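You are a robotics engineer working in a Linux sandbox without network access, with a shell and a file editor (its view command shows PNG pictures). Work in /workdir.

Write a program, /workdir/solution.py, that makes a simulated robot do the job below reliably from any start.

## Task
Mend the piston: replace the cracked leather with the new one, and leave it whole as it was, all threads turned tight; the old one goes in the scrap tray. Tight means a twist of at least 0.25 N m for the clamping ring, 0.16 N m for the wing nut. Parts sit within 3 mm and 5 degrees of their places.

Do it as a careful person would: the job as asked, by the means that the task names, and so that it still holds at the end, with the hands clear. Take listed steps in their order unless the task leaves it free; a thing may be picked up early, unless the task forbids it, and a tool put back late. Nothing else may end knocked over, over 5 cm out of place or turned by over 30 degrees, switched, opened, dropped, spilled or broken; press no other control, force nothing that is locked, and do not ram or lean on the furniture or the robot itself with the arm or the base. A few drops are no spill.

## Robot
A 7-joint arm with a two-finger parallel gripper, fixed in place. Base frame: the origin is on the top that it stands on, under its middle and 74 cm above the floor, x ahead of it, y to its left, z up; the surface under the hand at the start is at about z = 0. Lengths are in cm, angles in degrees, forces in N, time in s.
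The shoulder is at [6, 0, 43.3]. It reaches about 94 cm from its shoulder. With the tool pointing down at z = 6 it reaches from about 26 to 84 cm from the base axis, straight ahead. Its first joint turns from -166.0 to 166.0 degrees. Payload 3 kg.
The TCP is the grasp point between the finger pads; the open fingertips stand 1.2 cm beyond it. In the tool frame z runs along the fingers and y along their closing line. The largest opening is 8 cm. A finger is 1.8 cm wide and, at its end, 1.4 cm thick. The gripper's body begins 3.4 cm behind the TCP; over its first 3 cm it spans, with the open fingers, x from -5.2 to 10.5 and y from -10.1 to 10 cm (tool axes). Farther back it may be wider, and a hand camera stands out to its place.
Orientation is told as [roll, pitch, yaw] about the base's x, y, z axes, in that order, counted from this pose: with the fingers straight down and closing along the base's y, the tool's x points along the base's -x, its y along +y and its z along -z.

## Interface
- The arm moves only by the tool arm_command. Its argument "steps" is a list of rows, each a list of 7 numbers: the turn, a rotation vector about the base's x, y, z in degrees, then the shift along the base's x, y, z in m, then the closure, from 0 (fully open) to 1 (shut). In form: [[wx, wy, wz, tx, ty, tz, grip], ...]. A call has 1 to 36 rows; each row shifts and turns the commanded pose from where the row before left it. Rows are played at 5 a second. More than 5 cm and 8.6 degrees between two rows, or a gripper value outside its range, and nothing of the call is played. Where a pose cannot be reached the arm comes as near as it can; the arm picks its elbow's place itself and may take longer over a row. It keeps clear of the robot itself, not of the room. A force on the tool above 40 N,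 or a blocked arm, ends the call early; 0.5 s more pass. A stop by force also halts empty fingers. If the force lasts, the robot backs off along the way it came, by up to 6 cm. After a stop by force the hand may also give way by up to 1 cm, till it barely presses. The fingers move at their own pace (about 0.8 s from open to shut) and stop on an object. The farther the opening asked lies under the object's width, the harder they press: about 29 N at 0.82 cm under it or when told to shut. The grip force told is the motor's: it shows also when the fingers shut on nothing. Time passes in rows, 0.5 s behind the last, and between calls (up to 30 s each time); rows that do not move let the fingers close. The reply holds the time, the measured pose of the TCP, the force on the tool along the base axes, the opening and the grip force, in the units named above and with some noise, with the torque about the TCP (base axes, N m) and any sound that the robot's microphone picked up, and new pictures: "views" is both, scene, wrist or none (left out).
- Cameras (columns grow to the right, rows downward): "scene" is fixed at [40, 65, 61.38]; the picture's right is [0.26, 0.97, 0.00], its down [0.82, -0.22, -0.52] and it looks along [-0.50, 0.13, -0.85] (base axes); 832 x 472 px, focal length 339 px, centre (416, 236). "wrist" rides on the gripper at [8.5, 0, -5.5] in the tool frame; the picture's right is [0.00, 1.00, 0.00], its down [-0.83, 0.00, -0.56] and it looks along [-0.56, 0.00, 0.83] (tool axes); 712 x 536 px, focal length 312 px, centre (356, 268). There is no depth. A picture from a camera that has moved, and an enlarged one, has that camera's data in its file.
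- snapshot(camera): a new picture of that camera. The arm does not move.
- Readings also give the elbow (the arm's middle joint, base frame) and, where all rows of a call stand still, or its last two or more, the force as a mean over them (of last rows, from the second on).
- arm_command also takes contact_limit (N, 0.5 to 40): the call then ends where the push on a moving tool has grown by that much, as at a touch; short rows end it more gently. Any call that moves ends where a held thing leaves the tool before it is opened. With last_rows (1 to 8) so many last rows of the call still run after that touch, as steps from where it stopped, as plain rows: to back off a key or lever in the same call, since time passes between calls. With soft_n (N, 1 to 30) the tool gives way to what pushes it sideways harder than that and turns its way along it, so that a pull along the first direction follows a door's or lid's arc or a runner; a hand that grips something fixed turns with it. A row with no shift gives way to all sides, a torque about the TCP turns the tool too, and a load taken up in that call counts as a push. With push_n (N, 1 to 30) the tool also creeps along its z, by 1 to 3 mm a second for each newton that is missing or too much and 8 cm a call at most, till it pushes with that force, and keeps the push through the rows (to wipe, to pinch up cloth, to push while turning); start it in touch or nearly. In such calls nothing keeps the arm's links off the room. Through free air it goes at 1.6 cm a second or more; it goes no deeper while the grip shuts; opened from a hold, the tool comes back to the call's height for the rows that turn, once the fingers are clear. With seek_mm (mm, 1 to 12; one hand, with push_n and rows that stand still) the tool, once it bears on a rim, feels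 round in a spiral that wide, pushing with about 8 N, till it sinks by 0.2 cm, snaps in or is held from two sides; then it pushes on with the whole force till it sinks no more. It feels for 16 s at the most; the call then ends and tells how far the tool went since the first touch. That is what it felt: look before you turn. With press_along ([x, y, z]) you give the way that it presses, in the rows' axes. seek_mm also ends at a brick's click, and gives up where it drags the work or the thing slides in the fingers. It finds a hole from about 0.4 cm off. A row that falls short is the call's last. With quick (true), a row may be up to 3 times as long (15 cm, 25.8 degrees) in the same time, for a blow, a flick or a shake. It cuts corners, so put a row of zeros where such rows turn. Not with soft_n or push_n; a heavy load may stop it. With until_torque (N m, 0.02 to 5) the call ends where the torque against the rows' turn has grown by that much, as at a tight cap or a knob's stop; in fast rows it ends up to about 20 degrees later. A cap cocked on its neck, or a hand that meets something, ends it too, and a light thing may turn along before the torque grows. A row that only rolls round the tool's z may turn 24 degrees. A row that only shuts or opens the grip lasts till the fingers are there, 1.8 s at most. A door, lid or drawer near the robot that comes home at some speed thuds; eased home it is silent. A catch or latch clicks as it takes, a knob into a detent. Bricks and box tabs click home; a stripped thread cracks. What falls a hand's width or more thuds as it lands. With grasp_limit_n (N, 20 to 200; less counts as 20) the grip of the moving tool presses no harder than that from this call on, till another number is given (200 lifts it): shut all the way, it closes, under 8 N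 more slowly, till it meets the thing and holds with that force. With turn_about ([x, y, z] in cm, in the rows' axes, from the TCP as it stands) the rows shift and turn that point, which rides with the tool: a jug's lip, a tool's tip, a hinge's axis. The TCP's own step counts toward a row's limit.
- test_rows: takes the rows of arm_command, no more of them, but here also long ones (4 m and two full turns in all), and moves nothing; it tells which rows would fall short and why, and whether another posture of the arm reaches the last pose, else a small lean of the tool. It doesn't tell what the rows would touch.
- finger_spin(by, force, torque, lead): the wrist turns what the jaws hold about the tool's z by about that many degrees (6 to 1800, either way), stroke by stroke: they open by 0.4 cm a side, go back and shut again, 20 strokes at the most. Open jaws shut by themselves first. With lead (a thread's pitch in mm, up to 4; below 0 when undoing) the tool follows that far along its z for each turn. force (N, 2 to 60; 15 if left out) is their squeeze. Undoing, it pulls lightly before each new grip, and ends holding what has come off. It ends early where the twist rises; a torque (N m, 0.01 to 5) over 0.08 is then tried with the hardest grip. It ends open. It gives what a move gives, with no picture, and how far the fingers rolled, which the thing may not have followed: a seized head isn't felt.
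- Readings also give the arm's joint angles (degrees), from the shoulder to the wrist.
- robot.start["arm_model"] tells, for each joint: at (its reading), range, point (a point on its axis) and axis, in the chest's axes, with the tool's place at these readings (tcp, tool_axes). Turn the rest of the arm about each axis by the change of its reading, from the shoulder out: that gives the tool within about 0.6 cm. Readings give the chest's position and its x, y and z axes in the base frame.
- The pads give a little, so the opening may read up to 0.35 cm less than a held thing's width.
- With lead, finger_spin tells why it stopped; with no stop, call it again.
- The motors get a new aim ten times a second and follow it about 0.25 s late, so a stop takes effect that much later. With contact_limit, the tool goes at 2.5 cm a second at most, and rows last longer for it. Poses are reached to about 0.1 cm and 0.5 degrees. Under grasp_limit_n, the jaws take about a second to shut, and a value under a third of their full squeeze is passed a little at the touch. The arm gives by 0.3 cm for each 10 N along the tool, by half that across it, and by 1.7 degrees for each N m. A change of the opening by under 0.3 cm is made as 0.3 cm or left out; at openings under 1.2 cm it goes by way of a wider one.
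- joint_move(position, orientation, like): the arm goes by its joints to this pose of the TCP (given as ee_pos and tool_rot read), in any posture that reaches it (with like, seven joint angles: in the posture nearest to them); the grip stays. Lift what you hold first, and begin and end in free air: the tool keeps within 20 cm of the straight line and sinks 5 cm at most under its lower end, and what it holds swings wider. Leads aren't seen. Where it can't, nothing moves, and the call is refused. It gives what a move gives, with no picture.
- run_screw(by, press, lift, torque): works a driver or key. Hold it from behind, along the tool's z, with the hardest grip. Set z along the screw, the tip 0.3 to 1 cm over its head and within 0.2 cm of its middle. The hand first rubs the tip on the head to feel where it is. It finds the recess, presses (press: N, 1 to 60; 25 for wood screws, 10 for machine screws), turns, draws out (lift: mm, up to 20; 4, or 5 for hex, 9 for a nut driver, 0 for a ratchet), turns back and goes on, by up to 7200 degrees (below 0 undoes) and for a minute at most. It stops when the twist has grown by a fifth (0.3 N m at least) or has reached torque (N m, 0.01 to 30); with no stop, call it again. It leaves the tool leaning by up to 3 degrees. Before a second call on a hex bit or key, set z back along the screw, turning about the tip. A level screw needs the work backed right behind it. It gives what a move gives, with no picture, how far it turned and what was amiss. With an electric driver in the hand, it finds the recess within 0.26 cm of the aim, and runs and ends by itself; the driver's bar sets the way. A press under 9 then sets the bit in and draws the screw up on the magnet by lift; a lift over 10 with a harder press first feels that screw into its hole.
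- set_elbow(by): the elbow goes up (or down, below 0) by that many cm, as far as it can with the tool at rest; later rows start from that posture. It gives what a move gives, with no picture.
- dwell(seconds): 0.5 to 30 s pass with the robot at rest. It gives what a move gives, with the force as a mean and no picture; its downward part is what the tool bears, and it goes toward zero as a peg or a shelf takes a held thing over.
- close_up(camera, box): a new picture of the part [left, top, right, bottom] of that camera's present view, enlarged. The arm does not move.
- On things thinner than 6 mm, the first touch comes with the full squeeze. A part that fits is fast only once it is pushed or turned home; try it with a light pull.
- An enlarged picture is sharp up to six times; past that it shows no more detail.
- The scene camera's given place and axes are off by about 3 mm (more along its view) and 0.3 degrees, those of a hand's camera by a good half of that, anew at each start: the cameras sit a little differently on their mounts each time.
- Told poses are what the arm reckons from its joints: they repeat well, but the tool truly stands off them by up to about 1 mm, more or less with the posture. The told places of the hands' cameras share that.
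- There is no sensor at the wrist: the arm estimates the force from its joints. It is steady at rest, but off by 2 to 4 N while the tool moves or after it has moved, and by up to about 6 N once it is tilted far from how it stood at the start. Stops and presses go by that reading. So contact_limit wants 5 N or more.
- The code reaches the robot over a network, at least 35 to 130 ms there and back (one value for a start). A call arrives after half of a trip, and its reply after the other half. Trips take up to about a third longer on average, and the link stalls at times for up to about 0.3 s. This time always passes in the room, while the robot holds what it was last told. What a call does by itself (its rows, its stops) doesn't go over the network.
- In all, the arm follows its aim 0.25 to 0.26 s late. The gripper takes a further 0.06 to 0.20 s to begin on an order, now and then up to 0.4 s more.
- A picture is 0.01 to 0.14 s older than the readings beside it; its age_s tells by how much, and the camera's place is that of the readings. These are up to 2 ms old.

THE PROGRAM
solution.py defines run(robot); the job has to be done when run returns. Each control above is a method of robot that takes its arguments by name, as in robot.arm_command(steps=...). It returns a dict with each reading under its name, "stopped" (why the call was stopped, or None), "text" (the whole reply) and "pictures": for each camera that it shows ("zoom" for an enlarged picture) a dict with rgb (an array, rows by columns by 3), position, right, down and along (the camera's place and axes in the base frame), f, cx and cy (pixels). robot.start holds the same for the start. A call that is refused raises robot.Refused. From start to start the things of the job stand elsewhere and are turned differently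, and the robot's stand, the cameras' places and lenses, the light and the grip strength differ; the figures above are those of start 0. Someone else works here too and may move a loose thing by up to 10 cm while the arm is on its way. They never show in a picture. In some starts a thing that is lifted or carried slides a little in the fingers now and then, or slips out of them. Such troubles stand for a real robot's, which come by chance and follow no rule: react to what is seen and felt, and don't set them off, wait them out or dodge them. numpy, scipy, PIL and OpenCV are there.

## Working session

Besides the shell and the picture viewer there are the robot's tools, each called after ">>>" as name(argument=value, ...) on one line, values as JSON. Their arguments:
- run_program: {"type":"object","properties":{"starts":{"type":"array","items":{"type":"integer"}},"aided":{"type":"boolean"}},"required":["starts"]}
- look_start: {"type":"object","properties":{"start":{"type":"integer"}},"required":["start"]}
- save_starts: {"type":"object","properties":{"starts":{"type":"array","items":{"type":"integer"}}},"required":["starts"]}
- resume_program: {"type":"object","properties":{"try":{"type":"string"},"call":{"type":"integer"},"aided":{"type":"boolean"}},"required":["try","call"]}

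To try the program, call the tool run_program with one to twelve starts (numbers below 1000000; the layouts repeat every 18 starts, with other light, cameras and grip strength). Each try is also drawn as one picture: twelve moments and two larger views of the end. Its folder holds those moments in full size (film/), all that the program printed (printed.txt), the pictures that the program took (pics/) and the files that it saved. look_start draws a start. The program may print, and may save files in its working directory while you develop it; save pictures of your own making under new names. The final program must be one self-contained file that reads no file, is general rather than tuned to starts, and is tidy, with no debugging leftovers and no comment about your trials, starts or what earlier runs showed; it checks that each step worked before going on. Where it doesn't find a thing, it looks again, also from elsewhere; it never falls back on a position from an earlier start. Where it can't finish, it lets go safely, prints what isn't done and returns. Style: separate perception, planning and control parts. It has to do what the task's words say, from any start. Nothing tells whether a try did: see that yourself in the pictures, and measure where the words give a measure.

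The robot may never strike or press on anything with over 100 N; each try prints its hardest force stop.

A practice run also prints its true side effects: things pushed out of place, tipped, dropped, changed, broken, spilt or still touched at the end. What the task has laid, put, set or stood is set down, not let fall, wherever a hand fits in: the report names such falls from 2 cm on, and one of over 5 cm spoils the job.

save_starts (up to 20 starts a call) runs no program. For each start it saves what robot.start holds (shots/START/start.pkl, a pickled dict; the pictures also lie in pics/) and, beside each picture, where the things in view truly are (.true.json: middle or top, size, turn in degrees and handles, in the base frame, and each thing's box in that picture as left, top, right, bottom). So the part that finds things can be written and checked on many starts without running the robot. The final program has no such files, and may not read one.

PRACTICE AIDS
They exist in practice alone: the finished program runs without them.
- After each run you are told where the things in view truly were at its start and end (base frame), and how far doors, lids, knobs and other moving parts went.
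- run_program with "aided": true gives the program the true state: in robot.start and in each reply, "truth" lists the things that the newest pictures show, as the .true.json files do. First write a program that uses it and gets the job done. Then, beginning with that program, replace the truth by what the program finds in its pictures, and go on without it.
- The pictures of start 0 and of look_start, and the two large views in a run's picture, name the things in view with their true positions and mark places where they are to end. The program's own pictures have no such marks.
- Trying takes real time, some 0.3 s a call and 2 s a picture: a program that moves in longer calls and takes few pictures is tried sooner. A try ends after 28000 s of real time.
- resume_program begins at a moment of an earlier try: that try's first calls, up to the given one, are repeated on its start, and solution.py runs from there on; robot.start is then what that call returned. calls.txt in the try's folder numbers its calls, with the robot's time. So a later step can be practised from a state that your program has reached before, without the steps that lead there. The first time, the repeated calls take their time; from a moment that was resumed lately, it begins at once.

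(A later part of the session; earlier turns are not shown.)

```bash
cd /workdir; ls; wc -l src/* dev/*; cat build.sh; cat src/a_head.py src/b_perception.py
```

```text
build.sh
data
dev
log.txt
pics
runs
shots
solution.py
src
start0
    79 src/a_head.py
   276 src/b_perception.py
   141 src/c_parts.py
   183 src/d_planning.py
   154 src/e_control.py
   451 src/f_job.py
   118 dev/aided.py
    50 dev/aided_head.py
    88 dev/base.py
    20 dev/c1.py
    15 dev/cap_head.py
    12 dev/caps.py
    25 dev/col.py
    18 dev/e1.py
     7 dev/e10.py
     8 dev/e11.py
    12 dev/e12.py
    19 dev/e13.py
    22 dev/e14.py
    24 dev/e2.py
    26 dev/e3.py
    30 dev/e4.py
    25 dev/e5.py
    29 dev/e6.py
    28 dev/e7.py
    25 dev/e8.py
    18 dev/e9.py
    77 dev/hook.py
    12 dev/lib.py
     9 dev/mont.py
    24 dev/ov.py
    19 dev/t1.py
    22 dev/t2.py
     9 dev/t3.py
  2075 total
#!/bin/bash
cd /workdir; cat src/[a-z]_*.py > solution.py
[ "$1" = final ] || cat dev/hook.py >> solution.py
python3 -c "import solution" && wc -l solution.py
"""Mends the pump piston: strips it, scraps the cracked leather and rebuilds it on the new one.

Lengths are in cm, angles in degrees, forces in N and twists in N m. The tool's orientation is a
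heading (about the vertical) and a tilt (the hand's body leans toward the heading).
"""
import contextlib
import itertools
import math
from dataclasses import dataclass, replace

import cv2
import numpy as np
from scipy import ndimage
from scipy.optimize import least_squares
from scipy.spatial.transform import Rotation

UP = np.array([0.0, 0.0, 1.0])
FINGERS_DOWN = np.diag([-1.0, 1.0, -1.0])
FULL_OPENING = 8.0


def turn(vector):
    """The rotation matrix of a rotation vector in degrees."""
    return Rotation.from_rotvec(vector, degrees=True).as_matrix()


def tool_axes(heading, tilt):
    return turn(heading * UP) @ turn([0.0, tilt, 0.0]) @ FINGERS_DOWN


def direction(heading):
    return turn(heading * UP)[:, 0]


def at_height(point, z):
    return np.array([point[0], point[1], z], float)


def apart(a, b):
    """The distance between two points as seen from above."""
    return math.hypot(a[0] - b[0], a[1] - b[1])


def grid(*axes):
    return np.stack(np.meshgrid(*axes, indexing="ij"), -1).astype(float)


def span(reach, step):
    count = round(reach / step)
    return np.arange(-count, count + 1) * step


@dataclass(frozen=True)
class Pose:
    position: np.ndarray
    axes: np.ndarray

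    @staticmethod
    def upright(position, yaw=0.0):
        return Pose(np.array(position, float), turn(yaw * UP))

    @property
    def yaw(self):
        return math.degrees(math.atan2(self.axes[1, 0], self.axes[0, 0]))

    @property
    def lean(self):
        return math.degrees(math.acos(np.clip(self.axes[2, 2], -1.0, 1.0)))

    def outward(self, points):
        return points @ self.axes.T + self.position

    def inward(self, points):
        return (points - self.position) @ self.axes

    def nudged(self, change):
        """This pose after a shift (first three numbers) and a turn (last three)."""
        return Pose(self.position + change[:3], turn(change[3:]) @ self.axes)


# ----------------------------------------------------------------------------------------------
# Perception
# ----------------------------------------------------------------------------------------------

# A colour is (log red/green, log blue/green, log green), counted from that of the table's wood.
# Each class is a box of such values: its lowest and its highest corner.
WOOD = ((-0.07, -0.14, -1.2), (0.08, 0.10, 0.7))
WARM = ((-0.08, -0.50, -1.5), (0.45, 0.19, 0.8))
GREY = ((-0.32, 0.17, -1.2), (-0.09, 0.50, 1.2))
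DARK_GREY = ((-0.36, 0.20, -1.3), (-0.10, 0.55, -0.15))
BLACK = ((-0.34, 0.18, -2.6), (-0.08, 0.55, -0.6))
RED = ((0.32, -0.08, -1.5), (0.90, 0.36, -0.2))
TAN = ((0.08, -0.40, -1.0), (0.36, -0.04, 0.3))
BRASS = ((-0.14, -1.20, -1.0), (0.25, -0.20, 0.7))
GREEN = ((-0.80, 0.00, -1.6), (-0.36, 0.42, -0.1))
BLUE = ((-1.00, 0.55, -1.5), (-0.28, 1.10, 0.4))
WOOD_FROM_WHITE = np.array([0.20, -0.32])
EDGE_WEIGHTS = np.array([2.0, 2.0, 1.0], np.float32)


def likeness(colours, box):
    """1 for colours inside the class, falling to 0 just outside it."""
    outside = np.maximum(np.subtract(box[0], colours), np.subtract(colours, box[1]))
    return np.clip(1.0 - (outside / (0.06, 0.06, 0.25)).max(-1), 0.0, 1.0)


class Picture:
    """A picture of the hand camera, with the tool's pose at that moment."""

    def __init__(self, shot, tool, opening, mount, wood=None):
        self.focal, self.centre = shot["f"], np.array([shot["cx"], shot["cy"]]) - 0.5
        self.tool = tool
        self.mount = mount
        axes = np.column_stack([shot["right"], shot["down"], shot["along"]])
        self._camera_in_tool = Pose(tool.inward(np.array(shot["position"])), tool.axes.T @ axes)
        level = np.log(cv2.GaussianBlur(shot["rgb"].astype(np.float32), (0, 0), 0.8) + 6.0)
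        red, green, blue = np.moveaxis(level, -1, 0)
        colour = np.stack([red - green, blue - green, green], -1)
        self.open_view = self._beside_hand(colour.shape[:2], opening)
        self.wood = self._wood_colour(colour, wood)
        self.colour = (colour - self.wood).astype(np.float32)
        self._blurred = {}

    def camera(self, mount=None):
        """The camera's pose; the mount is the shift and turn by which it sits off its told place."""
        local = self._camera_in_tool.nudged(self.mount if mount is None else mount)
        return Pose(self.tool.outward(local.position), self.tool.axes @ local.axes)

    def project(self, points, mount=None):
        local = self.camera(mount).inward(points)
        return self.centre + self.focal * local[..., :2] / np.maximum(local[..., 2:], 0.1)

    def on_plane(self, pixels, z):
        camera = self.camera()
        flat = (np.asarray(pixels, float) - self.centre) / self.focal
        rays = np.concatenate([flat, np.ones_like(flat[..., :1])], -1) @ camera.axes.T
        return camera.position + rays * (z - camera.position[2]) / np.minimum(rays[..., 2:], -0.05)

    def scale(self, point):
        """Pixels to the cm at a point."""
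        return self.focal / max(self.camera().inward(point)[2], 3.0)

    def shows(self, pixels):
        return self.sample(self.open_view, pixels, border=cv2.BORDER_CONSTANT) > 0.99

    def edge_image(self, blur):
        blur = max(round(blur * 2) / 2, 0.5)
        if blur not in self._blurred:
            self._blurred[blur] = cv2.GaussianBlur(self.colour * EDGE_WEIGHTS, (0, 0), blur)
        return self._blurred[blur]

    @staticmethod
    def sample(image, pixels, border=cv2.BORDER_REPLICATE):
        flat = np.clip(pixels, -9.0, 9999.0).astype(np.float32).reshape(-1, 2)
        padded = np.pad(flat, ((0, 1024 - len(flat) % 1024), (0, 0))).reshape(-1, 1024, 2)
        values = cv2.remap(image, padded, None, cv2.INTER_LINEAR, borderMode=border)
        return values.reshape(-1, *image.shape[2:])[:len(flat)].reshape(*pixels.shape[:-1], *image.shape[2:])

    def _beside_hand(self, size, opening):
        """1 where neither a finger nor the palm is in the picture."""
        mask = np.ones(size, np.float32)
        inner = opening / 2 - 0.05
        finger = np.array([(x, inner + out, z) for x in (-1.1, 1.1)
                           for out, z in ((0.0, 1.35), (1.7, 1.35), (0.0, -4.0), (3.3, -4.0))])
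        palm = grid([-2.0, 1.7], [-9.0, 9.0], [-3.3, -5.0]).reshape(-1, 3)
        for corners in (finger, finger * (1, -1, 1), palm):
            outline = cv2.convexHull(self.project(self.tool.outward(corners)).astype(np.int32))
            cv2.fillConvexPoly(mask, outline, 0.0)
        return mask

    def _wood_colour(self, colour, known):
        """The table's colour: the commonest one near that known, or near what the white fingers suggest."""
        pixels = colour[::4, ::4].reshape(-1, 3)
        seen = self.open_view[::4, ::4].ravel() > 0
        if known is None:
            finger = colour[470:500, np.r_[60:100, 612:652]].reshape(-1, 3)
            known = np.median(finger, 0) + (*WOOD_FROM_WHITE, -0.2)
        wood = np.array(known)
        for reach in (0.09, 0.06, 0.04):
            near = seen & (np.abs(pixels[:, :2] - wood[:2]) < (reach, 1.4 * reach)).all(1)
            if near.mean() < 0.03:
                break
            wood = np.median(pixels[near], 0)
        return wood


class Shape:
    """A thing as the camera sees it: its edges, its coloured faces and the solid that hides them.

    A body is a profile of (radius, height) corners. It is swept round the z axis, or, where a
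    thickness is given, it stands as two flat wings in the x-z plane.
    """

    CELL = 0.02

    def __init__(self, bodies, faces):
        self.bodies, self.faces = bodies, faces
        edges = [self._wing_edges(*body) if body[1] else self._rims(body[0]) for body in bodies]
        self.points, self.tangents = (np.concatenate(parts) for parts in zip(*edges))
        self.face_points = [self.circle(radius, z, 24)[0] for radius, z, _ in faces]
        self.radius, self.height = np.concatenate([profile for profile, _ in bodies]).max(0)
        self.middle = UP * (self.points[:, 2].min() + self.height) / 2
        self.winged = any(thickness for _, thickness in bodies)
        self._sections = [self._section(profile) for profile, _ in bodies]

    def raised(self, height):
        return Shape([([(r, z + height) for r, z in profile], thickness) for profile, thickness in self.bodies],
                     [(radius, z + height, colour) for radius, z, colour in self.faces])

    def surrounded(self, colour):
        """This shape, lying on a surface of that colour."""
        return Shape(self.bodies, self.faces + [(self.radius + 0.8, 0.0, colour)])

    def __add__(self, other):
        return Shape(self.bodies + other.bodies, self.faces + other.faces)

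    def hides(self, points, eye):
        """Which of the points the solid hides from the eye (both in the shape's frame)."""
        rays = eye - points
        rays /= np.linalg.norm(rays, axis=1, keepdims=True)
        probes = points[:, None] + rays[:, None] * np.geomspace(0.1, 8.0, 40)[:, None]
        hidden = np.zeros(len(points), bool)
        for (_, thickness), section in zip(self.bodies, self._sections):
            radius = np.abs(probes[..., 0]) if thickness else np.hypot(probes[..., 0], probes[..., 1])
            row = np.clip(probes[..., 2] / self.CELL, 0, section.shape[0] - 1).astype(int)
            column = np.clip(radius / self.CELL, 0, section.shape[1] - 1).astype(int)
            inside = section[row, column]
            hidden |= (inside & (np.abs(probes[..., 1]) < thickness / 2) if thickness else inside).any(1)
        return hidden

    def _section(self, profile):
        corners = np.round(np.array(profile) / self.CELL).astype(np.int32)
        section = np.zeros(corners.max(0)[::-1] + 3, np.uint8)
        cv2.fillPoly(section, [corners], 1)
        return ndimage.binary_erosion(section)

    @staticmethod
    def circle(radius, z, count):
        angle = (np.arange(count) + 0.5) * 2 * np.pi / count
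        cos, sin, zero = np.cos(angle), np.sin(angle), np.zeros(count)
        return np.stack([radius * cos, radius * sin, zero + z], 1), np.stack([-sin, cos, zero], 1)

    def _rims(self, profile):
        circles = [self.circle(r, z, round(16 + 16 * r)) for r, z in profile if r > 0]
        return tuple(np.concatenate(parts) for parts in zip(*circles))

    @staticmethod
    def _wing_edges(profile, thickness):
        points, tangents = [], []
        for (a, b), side, face in itertools.product(zip(profile, profile[1:]), (-1, 1), (-0.5, 0.5)):
            start, end = (np.array([side * r, face * thickness, z]) for r, z in (a, b))
            points += [start + (end - start) * share for share in (0.125, 0.375, 0.625, 0.875)]
            tangents += [(end - start) / np.linalg.norm(end - start)] * 4
        return np.array(points), np.array(tangents)


def outline(picture, shape, pose):
    """The shape's edge points that face the camera, and the edges' normals in the picture."""
    seen = ~shape.hides(shape.points, pose.inward(picture.camera().position))
    points, tangents = shape.points[seen], shape.tangents[seen]
    along = picture.project(pose.outward(points + 0.01 * tangents)) - picture.project(pose.outward(points))
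    along /= np.linalg.norm(along, axis=1, keepdims=True) + 1e-9
    return points, along[:, ::-1] * (1, -1)


def colour_match(picture, shape, pose, shifts=np.zeros((1, 3))):
    """For each shift of the pose, how well the shape's faces have their colours (0 to 1)."""
    eye, shares = pose.inward(picture.camera().position), []
    for points, (_, _, colour) in zip(shape.face_points, shape.faces):
        points = points[~shape.hides(points, eye)]
        if len(points) > 3:
            pixels = picture.project(pose.outward(points) + shifts[:, None])
            shown = picture.shows(pixels)
            alike = likeness(picture.sample(picture.colour, pixels), colour) * shown
            shares.append(alike.sum(1) / np.maximum(shown.sum(1), 0.6 * len(points)))
    return np.mean(shares, 0) if shares else np.zeros(len(shifts))


def edge_match(picture, shape, pose, shifts, tolerance):
    """For each shift of the pose, how well the picture has edges where the shape has (0 to 1)."""
    points, normals = outline(picture, shape, pose)
    reach = max(tolerance * picture.scale(pose.outward(shape.middle)), 1.0)
    image = picture.edge_image(0.5 * reach)
    pixels = picture.project(pose.outward(points) + shifts[:, None])
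    step = np.linalg.norm(picture.sample(image, pixels + reach * normals)
                          - picture.sample(image, pixels - reach * normals), axis=-1)
    shown = picture.shows(pixels)
    return (step / (step + 0.25) * shown).sum(1) / np.maximum(shown.sum(1), 0.6 * len(points))


def best_pose(picture, shape, poses, shifts, tolerance):
    """The best of the poses, each tried with each shift."""
    shifts = shifts.reshape(-1, 3)
    scores = np.array([edge_match(picture, shape, pose, shifts, tolerance)
                       + 0.3 * colour_match(picture, shape, pose, shifts) for pose in poses])
    pose, shift = np.unravel_index(scores.argmax(), scores.shape)
    return Pose(poses[pose].position + shifts[shift], poses[pose].axes)


def nearby_edges(picture, shape, pose, reach):
    """Pairs the shape's edge points with the picture's edges within reach (cm) of them.

    Gives the points, their normals, the pixels found and the share of points that found one.
    """
    points, normals = outline(picture, shape, pose)
    pixels = picture.project(pose.outward(points))
    shown = picture.shows(pixels)
    points, normals, pixels = points[shown], normals[shown], pixels[shown]
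    scale = picture.scale(pose.outward(shape.middle))
    offsets = span(max(reach * scale, 1.0) + 1.0, 0.5)
    line = picture.sample(picture.edge_image(0.015 * scale),
                          pixels[:, None] + offsets[:, None] * normals[:, None])
    slope = np.linalg.norm(line[:, 2:] - line[:, :-2], axis=-1)
    peak = (slope[:, 1:-1] > slope[:, :-2]) & (slope[:, 1:-1] >= slope[:, 2:]) & (slope[:, 1:-1] > 0.025)
    offsets = offsets[2:-2]
    merit = peak * np.sqrt(slope[:, 1:-1]) * (1.0 - 0.5 * (offsets / offsets[-1]) ** 2)
    found = peak.any(1)
    pixels = pixels + offsets[merit.argmax(1), None] * normals
    return points[found], normals[found], pixels[found], found.sum() / max(len(found), 0.5 * len(shown), 1)


def solve(pairings, pose, freedom, mount_freedom=np.zeros(6)):
    """The pose and the camera mount that best lay paired edge points on their pixels.

    The freedoms tell how far each of the six numbers is likely to be off; 0 keeps one as it is.
    """
    spread = np.concatenate([freedom, mount_freedom])
    free = spread > 0
    mount = pairings[0][0].mount

    def unpack(values):
        change = np.zeros(12)
        change[free] = values * spread[free]
        return pose.nudged(change[:6]), mount + change[6:]

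    def misses(values, robust):
        moved, moved_mount = unpack(values)
        gaps = np.concatenate([((picture.project(moved.outward(points), moved_mount) - pixels) * normals).sum(1)
                               / picture.scale(pose.outward(points.mean(0))) / 0.025
                               for picture, (points, normals, pixels, _) in pairings])
        return np.concatenate([0.5 * (np.sign(gaps) * np.sqrt(np.log1p(gaps ** 2)) if robust else gaps), values])

    values = np.zeros(free.sum())
    for robust in (False, True):
        values = least_squares(misses, values, args=(robust,), max_nfev=12).x
    return unpack(values)


def refine(picture, shape, pose, freedom):
    for reach in (0.13, 0.08, 0.05):
        edges = nearby_edges(picture, shape, pose, reach)
        if len(edges[0]) > 10:
            pose = solve([(picture, edges)], pose, freedom)[0]
    return pose
```

```bash
cd /workdir; cat src/c_parts.py src/d_planning.py
```

```text
def leather_cup(colour):
    profile = [(0.85, 0.0), (2.55, 0.0), (2.9, 0.45), (2.9, 1.7), (2.65, 1.7), (2.6, 0.4), (0.85, 0.4)]
    return Shape([(profile, 0)], [(1.2, 0.4, colour), (1.9, 0.4, colour), (2.77, 1.7, colour)])


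OLD_LEATHER_SHAPE = leather_cup(BLACK)
NEW_LEATHER_SHAPE = leather_cup(TAN)
RING_SHAPE = Shape([([(0.8, 0.0), (2.45, 0.0), (2.45, 2.8), (0.8, 2.8)], 0)],
                   [(1.05, 2.8, BRASS), (2.15, 2.8, BRASS)])
RUBBER_SHAPE = Shape([([(0.65, 0.0), (2.8, 0.0), (2.8, 0.5), (0.65, 0.5)], 0)],
                     [(1.0, 0.5, RED), (2.45, 0.5, RED)])
WEIGHT_SHAPE = Shape([([(0.65, 0.0), (2.1, 0.0), (2.1, 0.9), (1.9, 1.1), (1.2, 1.1), (1.17, 1.47),
                        (0.65, 1.5)], 0)], [(0.9, 1.5, DARK_GREY), (1.7, 1.12, DARK_GREY)])
NUT_SHAPE = Shape([([(0.5, 0.0), (1.0, 0.0), (1.0, 1.2), (0.5, 1.2)], 0),
                   ([(1.0, 0.4), (1.96, 0.75), (2.48, 1.75), (2.15, 2.4), (1.45, 2.22), (1.0, 1.27)], 0.4)],
                  [(0.75, 1.2, GREY)])
ROD_SHAPE = Shape([([(0.0, 7.7), (0.6, 7.7), (0.6, 11.8), (0.47, 11.8), (0.47, 13.4), (0.0, 13.4)], 0)], [])
STACK = ROD_SHAPE + RUBBER_SHAPE.raised(9.2) + WEIGHT_SHAPE.raised(9.7) + NUT_SHAPE.raised(11.8)
PISTON = STACK + Shape([([(0.0, 6.0), (2.9, 6.0), (2.9, 7.7), (0.0, 7.7)], 0)], [(3.8, 0.9, GREEN), (9.0, 0.0, WOOD)])
TRAY_HALF = np.array([6.5, 5.5])
TRAY_HEIGHT, TRAY_FLOOR = 2.5, 0.4
PISTON_HEIGHT = 14.2


def fit_quality(picture, shape, pose):
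    """0 to 1: high only where both the edges and the colours are those of the shape."""
    edges = edge_match(picture, shape, pose, np.zeros((1, 3)), 0.06)[0]
    return math.sqrt(edges * colour_match(picture, shape, pose)[0])


def locate(picture, shape, around, reach):
    """The likeliest upright pose of a shape within reach of a place (at its height), and its quality."""
    shifts = grid(span(reach, 0.3), span(reach, 0.3), [0.0])[:, :, 0]
    likely = colour_match(picture, shape, Pose.upright(around), shifts.reshape(-1, 3))
    likely = ndimage.gaussian_filter(likely.reshape(shifts.shape[:2]), 1.0)
    peaks = likely == ndimage.maximum_filter(likely, 7)
    found = []
    for shift in shifts[peaks][np.argsort(-likely[peaks])[:6]]:
        poses = [Pose.upright(around + shift, yaw) for yaw in (range(0, 180, 12) if shape.winged else [0])]
        pose = best_pose(picture, shape, poses, grid(span(0.9, 0.1), span(0.9, 0.1), [0.0]), 0.1)
        pose = refine(picture, shape, pose, [0.3, 0.3, 0, 0, 0, 6.0 * shape.winged])
        found.append((pose, fit_quality(picture, shape, pose)))
    return max(found, key=lambda item: item[1])


def locate_held(picture, shape, expected):
    """The pose of a part between the fingers, where it may have slid or swung, and its quality."""
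    closing = picture.tool.axes[:, 1]
    slides = grid(span(1.2, 0.08), span(1.2, 0.08)) @ np.array([np.cross(closing, UP), UP])
    poses = [expected.nudged(np.r_[0, 0, 0, swing * closing]) for swing in span(20, 5)]
    pose = refine(picture, shape, best_pose(picture, shape, poses, slides, 0.07), [0.3, 0.3, 0.3, 2.0, 2.0, 2.0])
    return pose, fit_quality(picture, shape, pose)


def locate_on_rod(picture, shape, piston, heights):
    """The likeliest pose of a part on the piston's rod at one of the heights, and its quality."""
    poses = [Pose.upright(piston, yaw) for yaw in (range(0, 180, 6) if shape.winged else [0])]
    pose = best_pose(picture, shape, poses, grid(span(0.1, 0.1), span(0.1, 0.1), heights), 0.07)
    pose = refine(picture, shape, pose, [0.05, 0.05, 0.3, 0, 0, 6.0 * shape.winged])
    return pose, fit_quality(picture, shape, pose)


def locate_tray(picture, around, reach):
    """The likeliest pose of the scrap tray and its quality: a rectangle that is blue from foot to rim."""
    cell = 0.3
    cells = at_height(around, 0) + grid(span(reach + 9, cell), span(reach + 9, cell), [0.0])[:, :, 0]
    foot, rim = (picture.project(cells + z * UP) for z in (0.6, TRAY_HEIGHT))
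    blue = np.minimum(*(likeness(picture.sample(picture.colour, pixels), BLUE) for pixels in (foot, rim)))
    votes = ((2 * blue - 1) * (picture.shows(foot) & picture.shows(rim))).astype(np.float32)
    near, found = grid(span(10.2, cell), span(10.2, cell), [0.0])[:, :, 0], []
    for yaw in range(0, 180, 3):
        beyond = (np.abs(Pose.upright(np.zeros(3), yaw).inward(near)[..., :2]) - TRAY_HALF).max(-1)
        inside, border = beyond < 0, (beyond >= 0) & (beyond < 1.2)
        kernel = (inside / inside.sum() - border / border.sum()).astype(np.float32) / 2
        score = cv2.filter2D(votes, -1, kernel, borderType=cv2.BORDER_CONSTANT)
        best = np.unravel_index(score.argmax(), score.shape)
        found.append((Pose.upright(cells[best], yaw), score[best]))
    return max(found, key=lambda item: item[1])


def calibrate(pictures, rough):
    """The piston's pose and the camera's mount, from close pictures taken at several headings."""
    pairings = []
    for picture in pictures:
        pose = best_pose(picture, STACK, [rough], grid(span(0.9, 0.06), span(0.9, 0.06), [0.0]), 0.05)
        pose = refine(picture, STACK, pose, [0.3, 0.3, 0.3, 0, 0, 3.0])
        pairings.append((picture, nearby_edges(picture, STACK, pose, 0.05)))
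    return solve(pairings, rough, [1.0, 1.0, 0.06, 0, 0, 5.0], np.full(6, 0.2))


class Survey:
    """What pictures from above tell of the piston's surroundings: bare table, and tall things.

    Space is clear wherever some picture looks through it onto the table or onto something low.
    """

    REACH, HEIGHT = 55, 30

    def __init__(self, pictures, piston):
        self.corner = at_height(piston, 0) - (self.REACH, self.REACH, 0)
        cells = at_height(piston, 0) + grid(span(self.REACH, 1), span(self.REACH, 1), np.arange(self.HEIGHT + 1))
        clear, covered = np.zeros((2, *cells.shape[:3]), bool)
        wood, sightings = np.zeros((2, *cells.shape[:2]))
        for picture in pictures:
            pixels = picture.project(cells)
            shown = picture.shows(pixels)
            tall = picture.sample(self._tall_things(picture, piston), pixels) > 0.5
            clear |= shown & ~tall
            covered |= shown & tall
            in_sight = (shown & ~tall)[:, :, 0]
            wood += in_sight * picture.sample(likeness(picture.colour, WOOD), pixels[:, :, 0])
            sightings += in_sight
        footing = ndimage.binary_opening((covered & ~clear)[:, :, 0], iterations=1)
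        footing = ndimage.binary_dilation(footing, iterations=1)
        self._to_tall = ndimage.distance_transform_edt(clear | ~footing[:, :, None]) - 0.5
        bare = ndimage.median_filter(wood > 0.6 * sightings, 3)
        self._to_not_bare = ndimage.distance_transform_edt(np.pad(bare, 1))[1:-1, 1:-1] - 0.5

    @staticmethod
    def _tall_things(picture, piston):
        low = (np.maximum(likeness(picture.colour, WARM), likeness(picture.colour, BLUE)) > 0.5).astype(np.uint8)
        hull = np.concatenate([Shape.circle(r, z, 16)[0] for r, z in ((7.5, 0.0), (3.6, PISTON_HEIGHT))])
        cv2.fillConvexPoly(low, cv2.convexHull(picture.project(at_height(piston, 0) + hull).astype(np.int32)), 1)
        low = cv2.morphologyEx(low, cv2.MORPH_CLOSE, np.ones((5, 5), np.uint8))
        _, labels, stats, _ = cv2.connectedComponentsWithStats(low)
        drawn_on_something = stats[labels, cv2.CC_STAT_AREA] < 0.03 * low.size
        return ((low == 0) | drawn_on_something).astype(np.float32)

    def _look_up(self, field, points):
        index = np.moveaxis((points - self.corner)[..., :field.ndim], -1, 0)
        return ndimage.map_coordinates(field, index, order=1, mode="nearest")

    def room(self, points):
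        """The distance from each point to the nearest tall thing."""
        return np.hypot(self._look_up(self._to_tall, points).clip(0), (points[..., 2] - self.HEIGHT).clip(0))

    def bare(self, points):
        """The radius of bare table round each point."""
        return self._look_up(self._to_not_bare, points)


# ----------------------------------------------------------------------------------------------
# Planning
# ----------------------------------------------------------------------------------------------

class Unfinished(Exception):
    """The job cannot go on."""


@dataclass(frozen=True)
class Stance:
    """Where a point that rides with the tool is to be, and how the tool is to be turned."""
    position: np.ndarray
    heading: float
    tilt: float

    def raised(self, height):
        return replace(self, position=self.position + height * UP)

    def at(self, z):
        return replace(self, position=at_height(self.position, z))

    def tool(self, point):
        axes = tool_axes(self.heading, self.tilt)
        return Pose(self.position - axes @ point, axes)

    def toward(self, other, share):
        return Stance(*(a + (b - a) * share for a, b in
                        ((self.position, other.position), (self.heading, other.heading), (self.tilt, other.tilt))))


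TCP = np.zeros(3)


class Kinematics:
    """The arm's joints, from the model that the robot gives."""

    def __init__(self, start):
        model = start["arm_model"]
        chest = Pose(np.array(start["chest position"]), np.array(start["chest axes"]).T)
        self.rest, self.limits = np.array(model["at"]), np.array(model["range"])
        self.points = chest.outward(np.array(model["point"]))
        self.axes = np.array(model["axis"]) @ chest.axes.T
        self.tool = Pose(chest.outward(np.array(model["tcp"])), chest.axes @ np.array(model["tool_axes"]).T)
        self.shoulder = self.points[0]

    def bearing(self, point):
        return math.degrees(math.atan2(point[1] - self.shoulder[1], point[0] - self.shoulder[0]))

    def forward(self, angles):
        """For each row of joint angles: the joints' points and axes, the TCP and the tool's axes."""
        rotation, shift = np.tile(np.eye(3), (len(angles), 1, 1)), np.zeros((len(angles), 3))
        points, axes = [], []
        for point, axis, change in zip(self.points, self.axes, (angles - self.rest).T):
            points.append(rotation @ point + shift)
            axes.append(rotation @ axis)
            joint = turn(axes[-1] * change[:, None])
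            rotation = joint @ rotation
            shift = np.einsum("nij,nj->ni", joint, shift - points[-1]) + points[-1]
        return np.stack(points, 1), np.stack(axes, 1), rotation @ self.tool.position + shift, rotation @ self.tool.axes

    def inverse(self, positions, tools, headings):
        """Joint angles with the elbow up, the joints' points, and how far each pose is missed."""
        angles = np.array([(bearing, 35.0, 0.0, 100.0, 0.0, 45.0, bearing - heading)
                           for bearing, heading in zip(map(self.bearing, positions), headings)])
        for _ in range(40):
            points, axes, tcp, tool = self.forward(angles)
            error = np.hstack([positions - tcp, 30 * Rotation.from_matrix(tools @ tool.swapaxes(1, 2)).as_rotvec()])
            jacobian = np.concatenate([np.cross(axes, tcp[:, None] - points), 30 * axes], -1)
            jacobian[:, 2] = 0.0
            change = np.linalg.solve(jacobian @ jacobian.swapaxes(1, 2) + 4 * np.eye(7), jacobian @ error[..., None])
            change = np.degrees(change[..., 0])
            angles += change / np.maximum(np.abs(change).max(1, keepdims=True) / 10, 1)
        return angles, points, np.linalg.norm(error, axis=1)


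class Planner:
    """Chooses stances and ways that the arm reaches and that keep clear of the things on the table.

    Things are upright cylinders (x, y, radius, height); the arm and the hand are balls (x, y, z, radius).
    """

    HAND = np.array([(0.0, y, -5.8, 2.6) for y in span(7.5, 2.5)] + [(0.0, y, -8.8, 3.2) for y in span(6, 3)]
                    + [(-3.2, y, -6.0, 2.2) for y in span(2, 2)] + [(4.5, 0, -6.2, 2.2), (8.3, 0, -6.3, 2.9)]
                    + [(0.0, 0.0, -13.5, 5.2), (0.0, 0.0, -19.0, 5.5), (0.0, 0.0, -24.0, 5.5)])
    STRETCHED_ELBOW = 42.0

    def __init__(self, kinematics):
        self.kinematics = kinematics
        self.survey = None
        self.things = {}

    def note(self, name, position, radius, height):
        self.things[name] = np.array([[position[0], position[1], radius, height]])

    def note_piston(self, position):
        self.note("piston", position, 3.0, PISTON_HEIGHT)
        self.note("piston's foot", position, 6.5, 1.6)

    def note_tray(self, tray):
        rim = [(x, y, 0.0) for x in span(6.4, 0.8) for y in (-5.4, 5.4)]
        rim += [(x, y, 0.0) for x in (-6.4, 6.4) for y in span(4.8, 0.8)]
        self.things["tray"] = np.array([(x, y, 0.15, TRAY_HEIGHT) for x, y, _ in tray.outward(np.array(rim))])

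    def forget(self, name):
        self.things.pop(name, None)

    def headings(self, position, step):
        """The headings that the wrist allows there."""
        low, high = self.kinematics.bearing(position) - self.kinematics.limits[6, ::-1]
        return np.arange(low + 10, high - 10, step)

    def half_turn(self, position, yaw):
        """The heading along this yaw from which half a turn to the left suits the wrist best."""
        start = self.headings(position, 1).mean() - 90
        return yaw + 180 * round((start - yaw) / 180)

    def _gaps(self, balls, ignore):
        gaps = np.full(balls.shape[:-1], 50.0) if self.survey is None else self.survey.room(balls[..., :3])
        for name, cylinders in self.things.items():
            if name not in ignore:
                beside = np.linalg.norm(balls[..., None, :2] - cylinders[:, :2], axis=-1) - cylinders[:, 2]
                above = balls[..., None, 2] - cylinders[:, 3]
                gap = np.hypot(beside.clip(0), above.clip(0)) + np.maximum(beside, above).clip(max=0)
                gaps = np.minimum(gaps, gap.min(-1))
        return gaps - balls[..., 3]

    def assess(self, stances, point, opening, ignore=(), load=0.0):
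        """For each stance the least gap to any thing, and the strain on the joints (infinite out of reach)."""
        tools = [stance.tool(point) for stance in stances]
        positions, axes = np.array([tool.position for tool in tools]), np.array([tool.axes for tool in tools])
        angles, joints, missed = self.kinematics.inverse(positions, axes, [stance.heading for stance in stances])
        fingers = [(0.0, side * (opening / 2 + out), z, radius) for side in (-1, 1)
                   for out, z, radius in ((0.7, 0.4, 0.9), (0.9, -1.0, 1.1), (1.3, -2.5, 1.4))]
        hand = np.vstack([self.HAND, fingers] + [(*point, load)] * (load > 0))
        hand = np.dstack([positions[:, None] + hand[:, :3] @ axes.swapaxes(1, 2), np.tile(hand[:, 3], (len(tools), 1))])
        forearm = np.stack([joints[:, 4] + share * (joints[:, 3] - joints[:, 4]) for share in np.linspace(0, 1, 8)], 1)
        forearm = np.dstack([forearm, np.full(forearm.shape[:2], 6.5)])
        gaps = self._gaps(np.hstack([hand, forearm]), ignore).min(1)
        low, high = self.kinematics.limits.T
        spare = np.minimum(angles - low, high - angles).min(1)
        strain = (1 - spare / 20).clip(0) + (1 - angles[:, 3] / self.STRETCHED_ELBOW).clip(0) * 3
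        return gaps, np.where((missed < 0.1) & (spare > 0), strain, np.inf)

    def choose(self, stances, point, opening, ignore=(), costs=0.0, enough=3.0):
        """The stance with the most room and the least strain and cost; None if none has room."""
        gaps, strain = self.assess(stances, point, opening, ignore)
        merit = np.where(gaps > -0.2, np.minimum(gaps, enough), -np.inf) - strain - costs
        return stances[merit.argmax()] if np.isfinite(merit.max()) else None

    def tilted_stroke(self, position, tilt, point, arc):
        """The middle heading of the best arc for turning the tilted hand about the piston."""
        headings = self.headings(position, 5)
        stances = [Stance(position, heading, tilt) for heading in headings]
        gaps, strain = self.assess(stances, point, FULL_OPENING, ("piston",))
        merit = np.minimum(gaps, 5.0) - strain.clip(max=50)
        merit = ndimage.minimum_filter1d(merit, round(arc / 5) + 1, mode="constant", cval=-99)
        return headings[(merit - 0.004 * np.abs(headings - self.kinematics.bearing(position))).argmax()]

    def way(self, start, goal, point, opening, load):
        """The stances that lead to the goal: up, across at the lowest height that has room, and down."""
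        lowest = max(start.position[2], goal.position[2])
        heights = [lowest] + [z for z in (7.0, 11.0, 15.0, 18.0, 22.0, 27.0, 33.0) if z > lowest + 1]
        shares = np.linspace(0, 1, 25)
        stances = [start.at(z).toward(goal.at(z), share) for z in heights for share in shares]
        gaps = self.assess(stances, point, opening, load=load)[0].reshape(len(heights), -1)
        wanted = np.minimum(np.minimum(gaps[0, 0] + 12 * shares, gaps[0, -1] + 12 * shares[::-1]) - 0.3, 2.0)
        roomy = (gaps >= wanted).all(1)
        z = heights[roomy.argmax() if roomy.any() else gaps.min(1).argmax()]
        return [start.at(z), goal.at(z), goal]

    def parking_places(self, piston):
        """Places on the bare table with room round them for the hand, the best first."""
        places = at_height(piston, 0) + grid(span(36, 1.5), span(36, 1.5), [0.0]).reshape(-1, 3)
        reach = np.linalg.norm((places - self.kinematics.shoulder)[:, :2], axis=1)
        beside_things = self._gaps(np.c_[places, np.zeros(len(places))], ())
        beside_tall = self.survey.room(places + 10 * UP)
        from_piston = np.linalg.norm(places - at_height(piston, 0), axis=1)
        usable = (self.survey.bare(places) > 5) & (beside_things > 5) & (reach > 30) & (reach < 68)
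        cost = (np.abs(from_piston - 17) + 2 * (8 - beside_things).clip(0) + 2 * (9 - self.survey.bare(places)).clip(0)
                + (22 - beside_tall).clip(0) + 0.5 * (np.abs(reach - 48) - 8).clip(0))
        return places[usable][np.argsort(cost[usable])]
```

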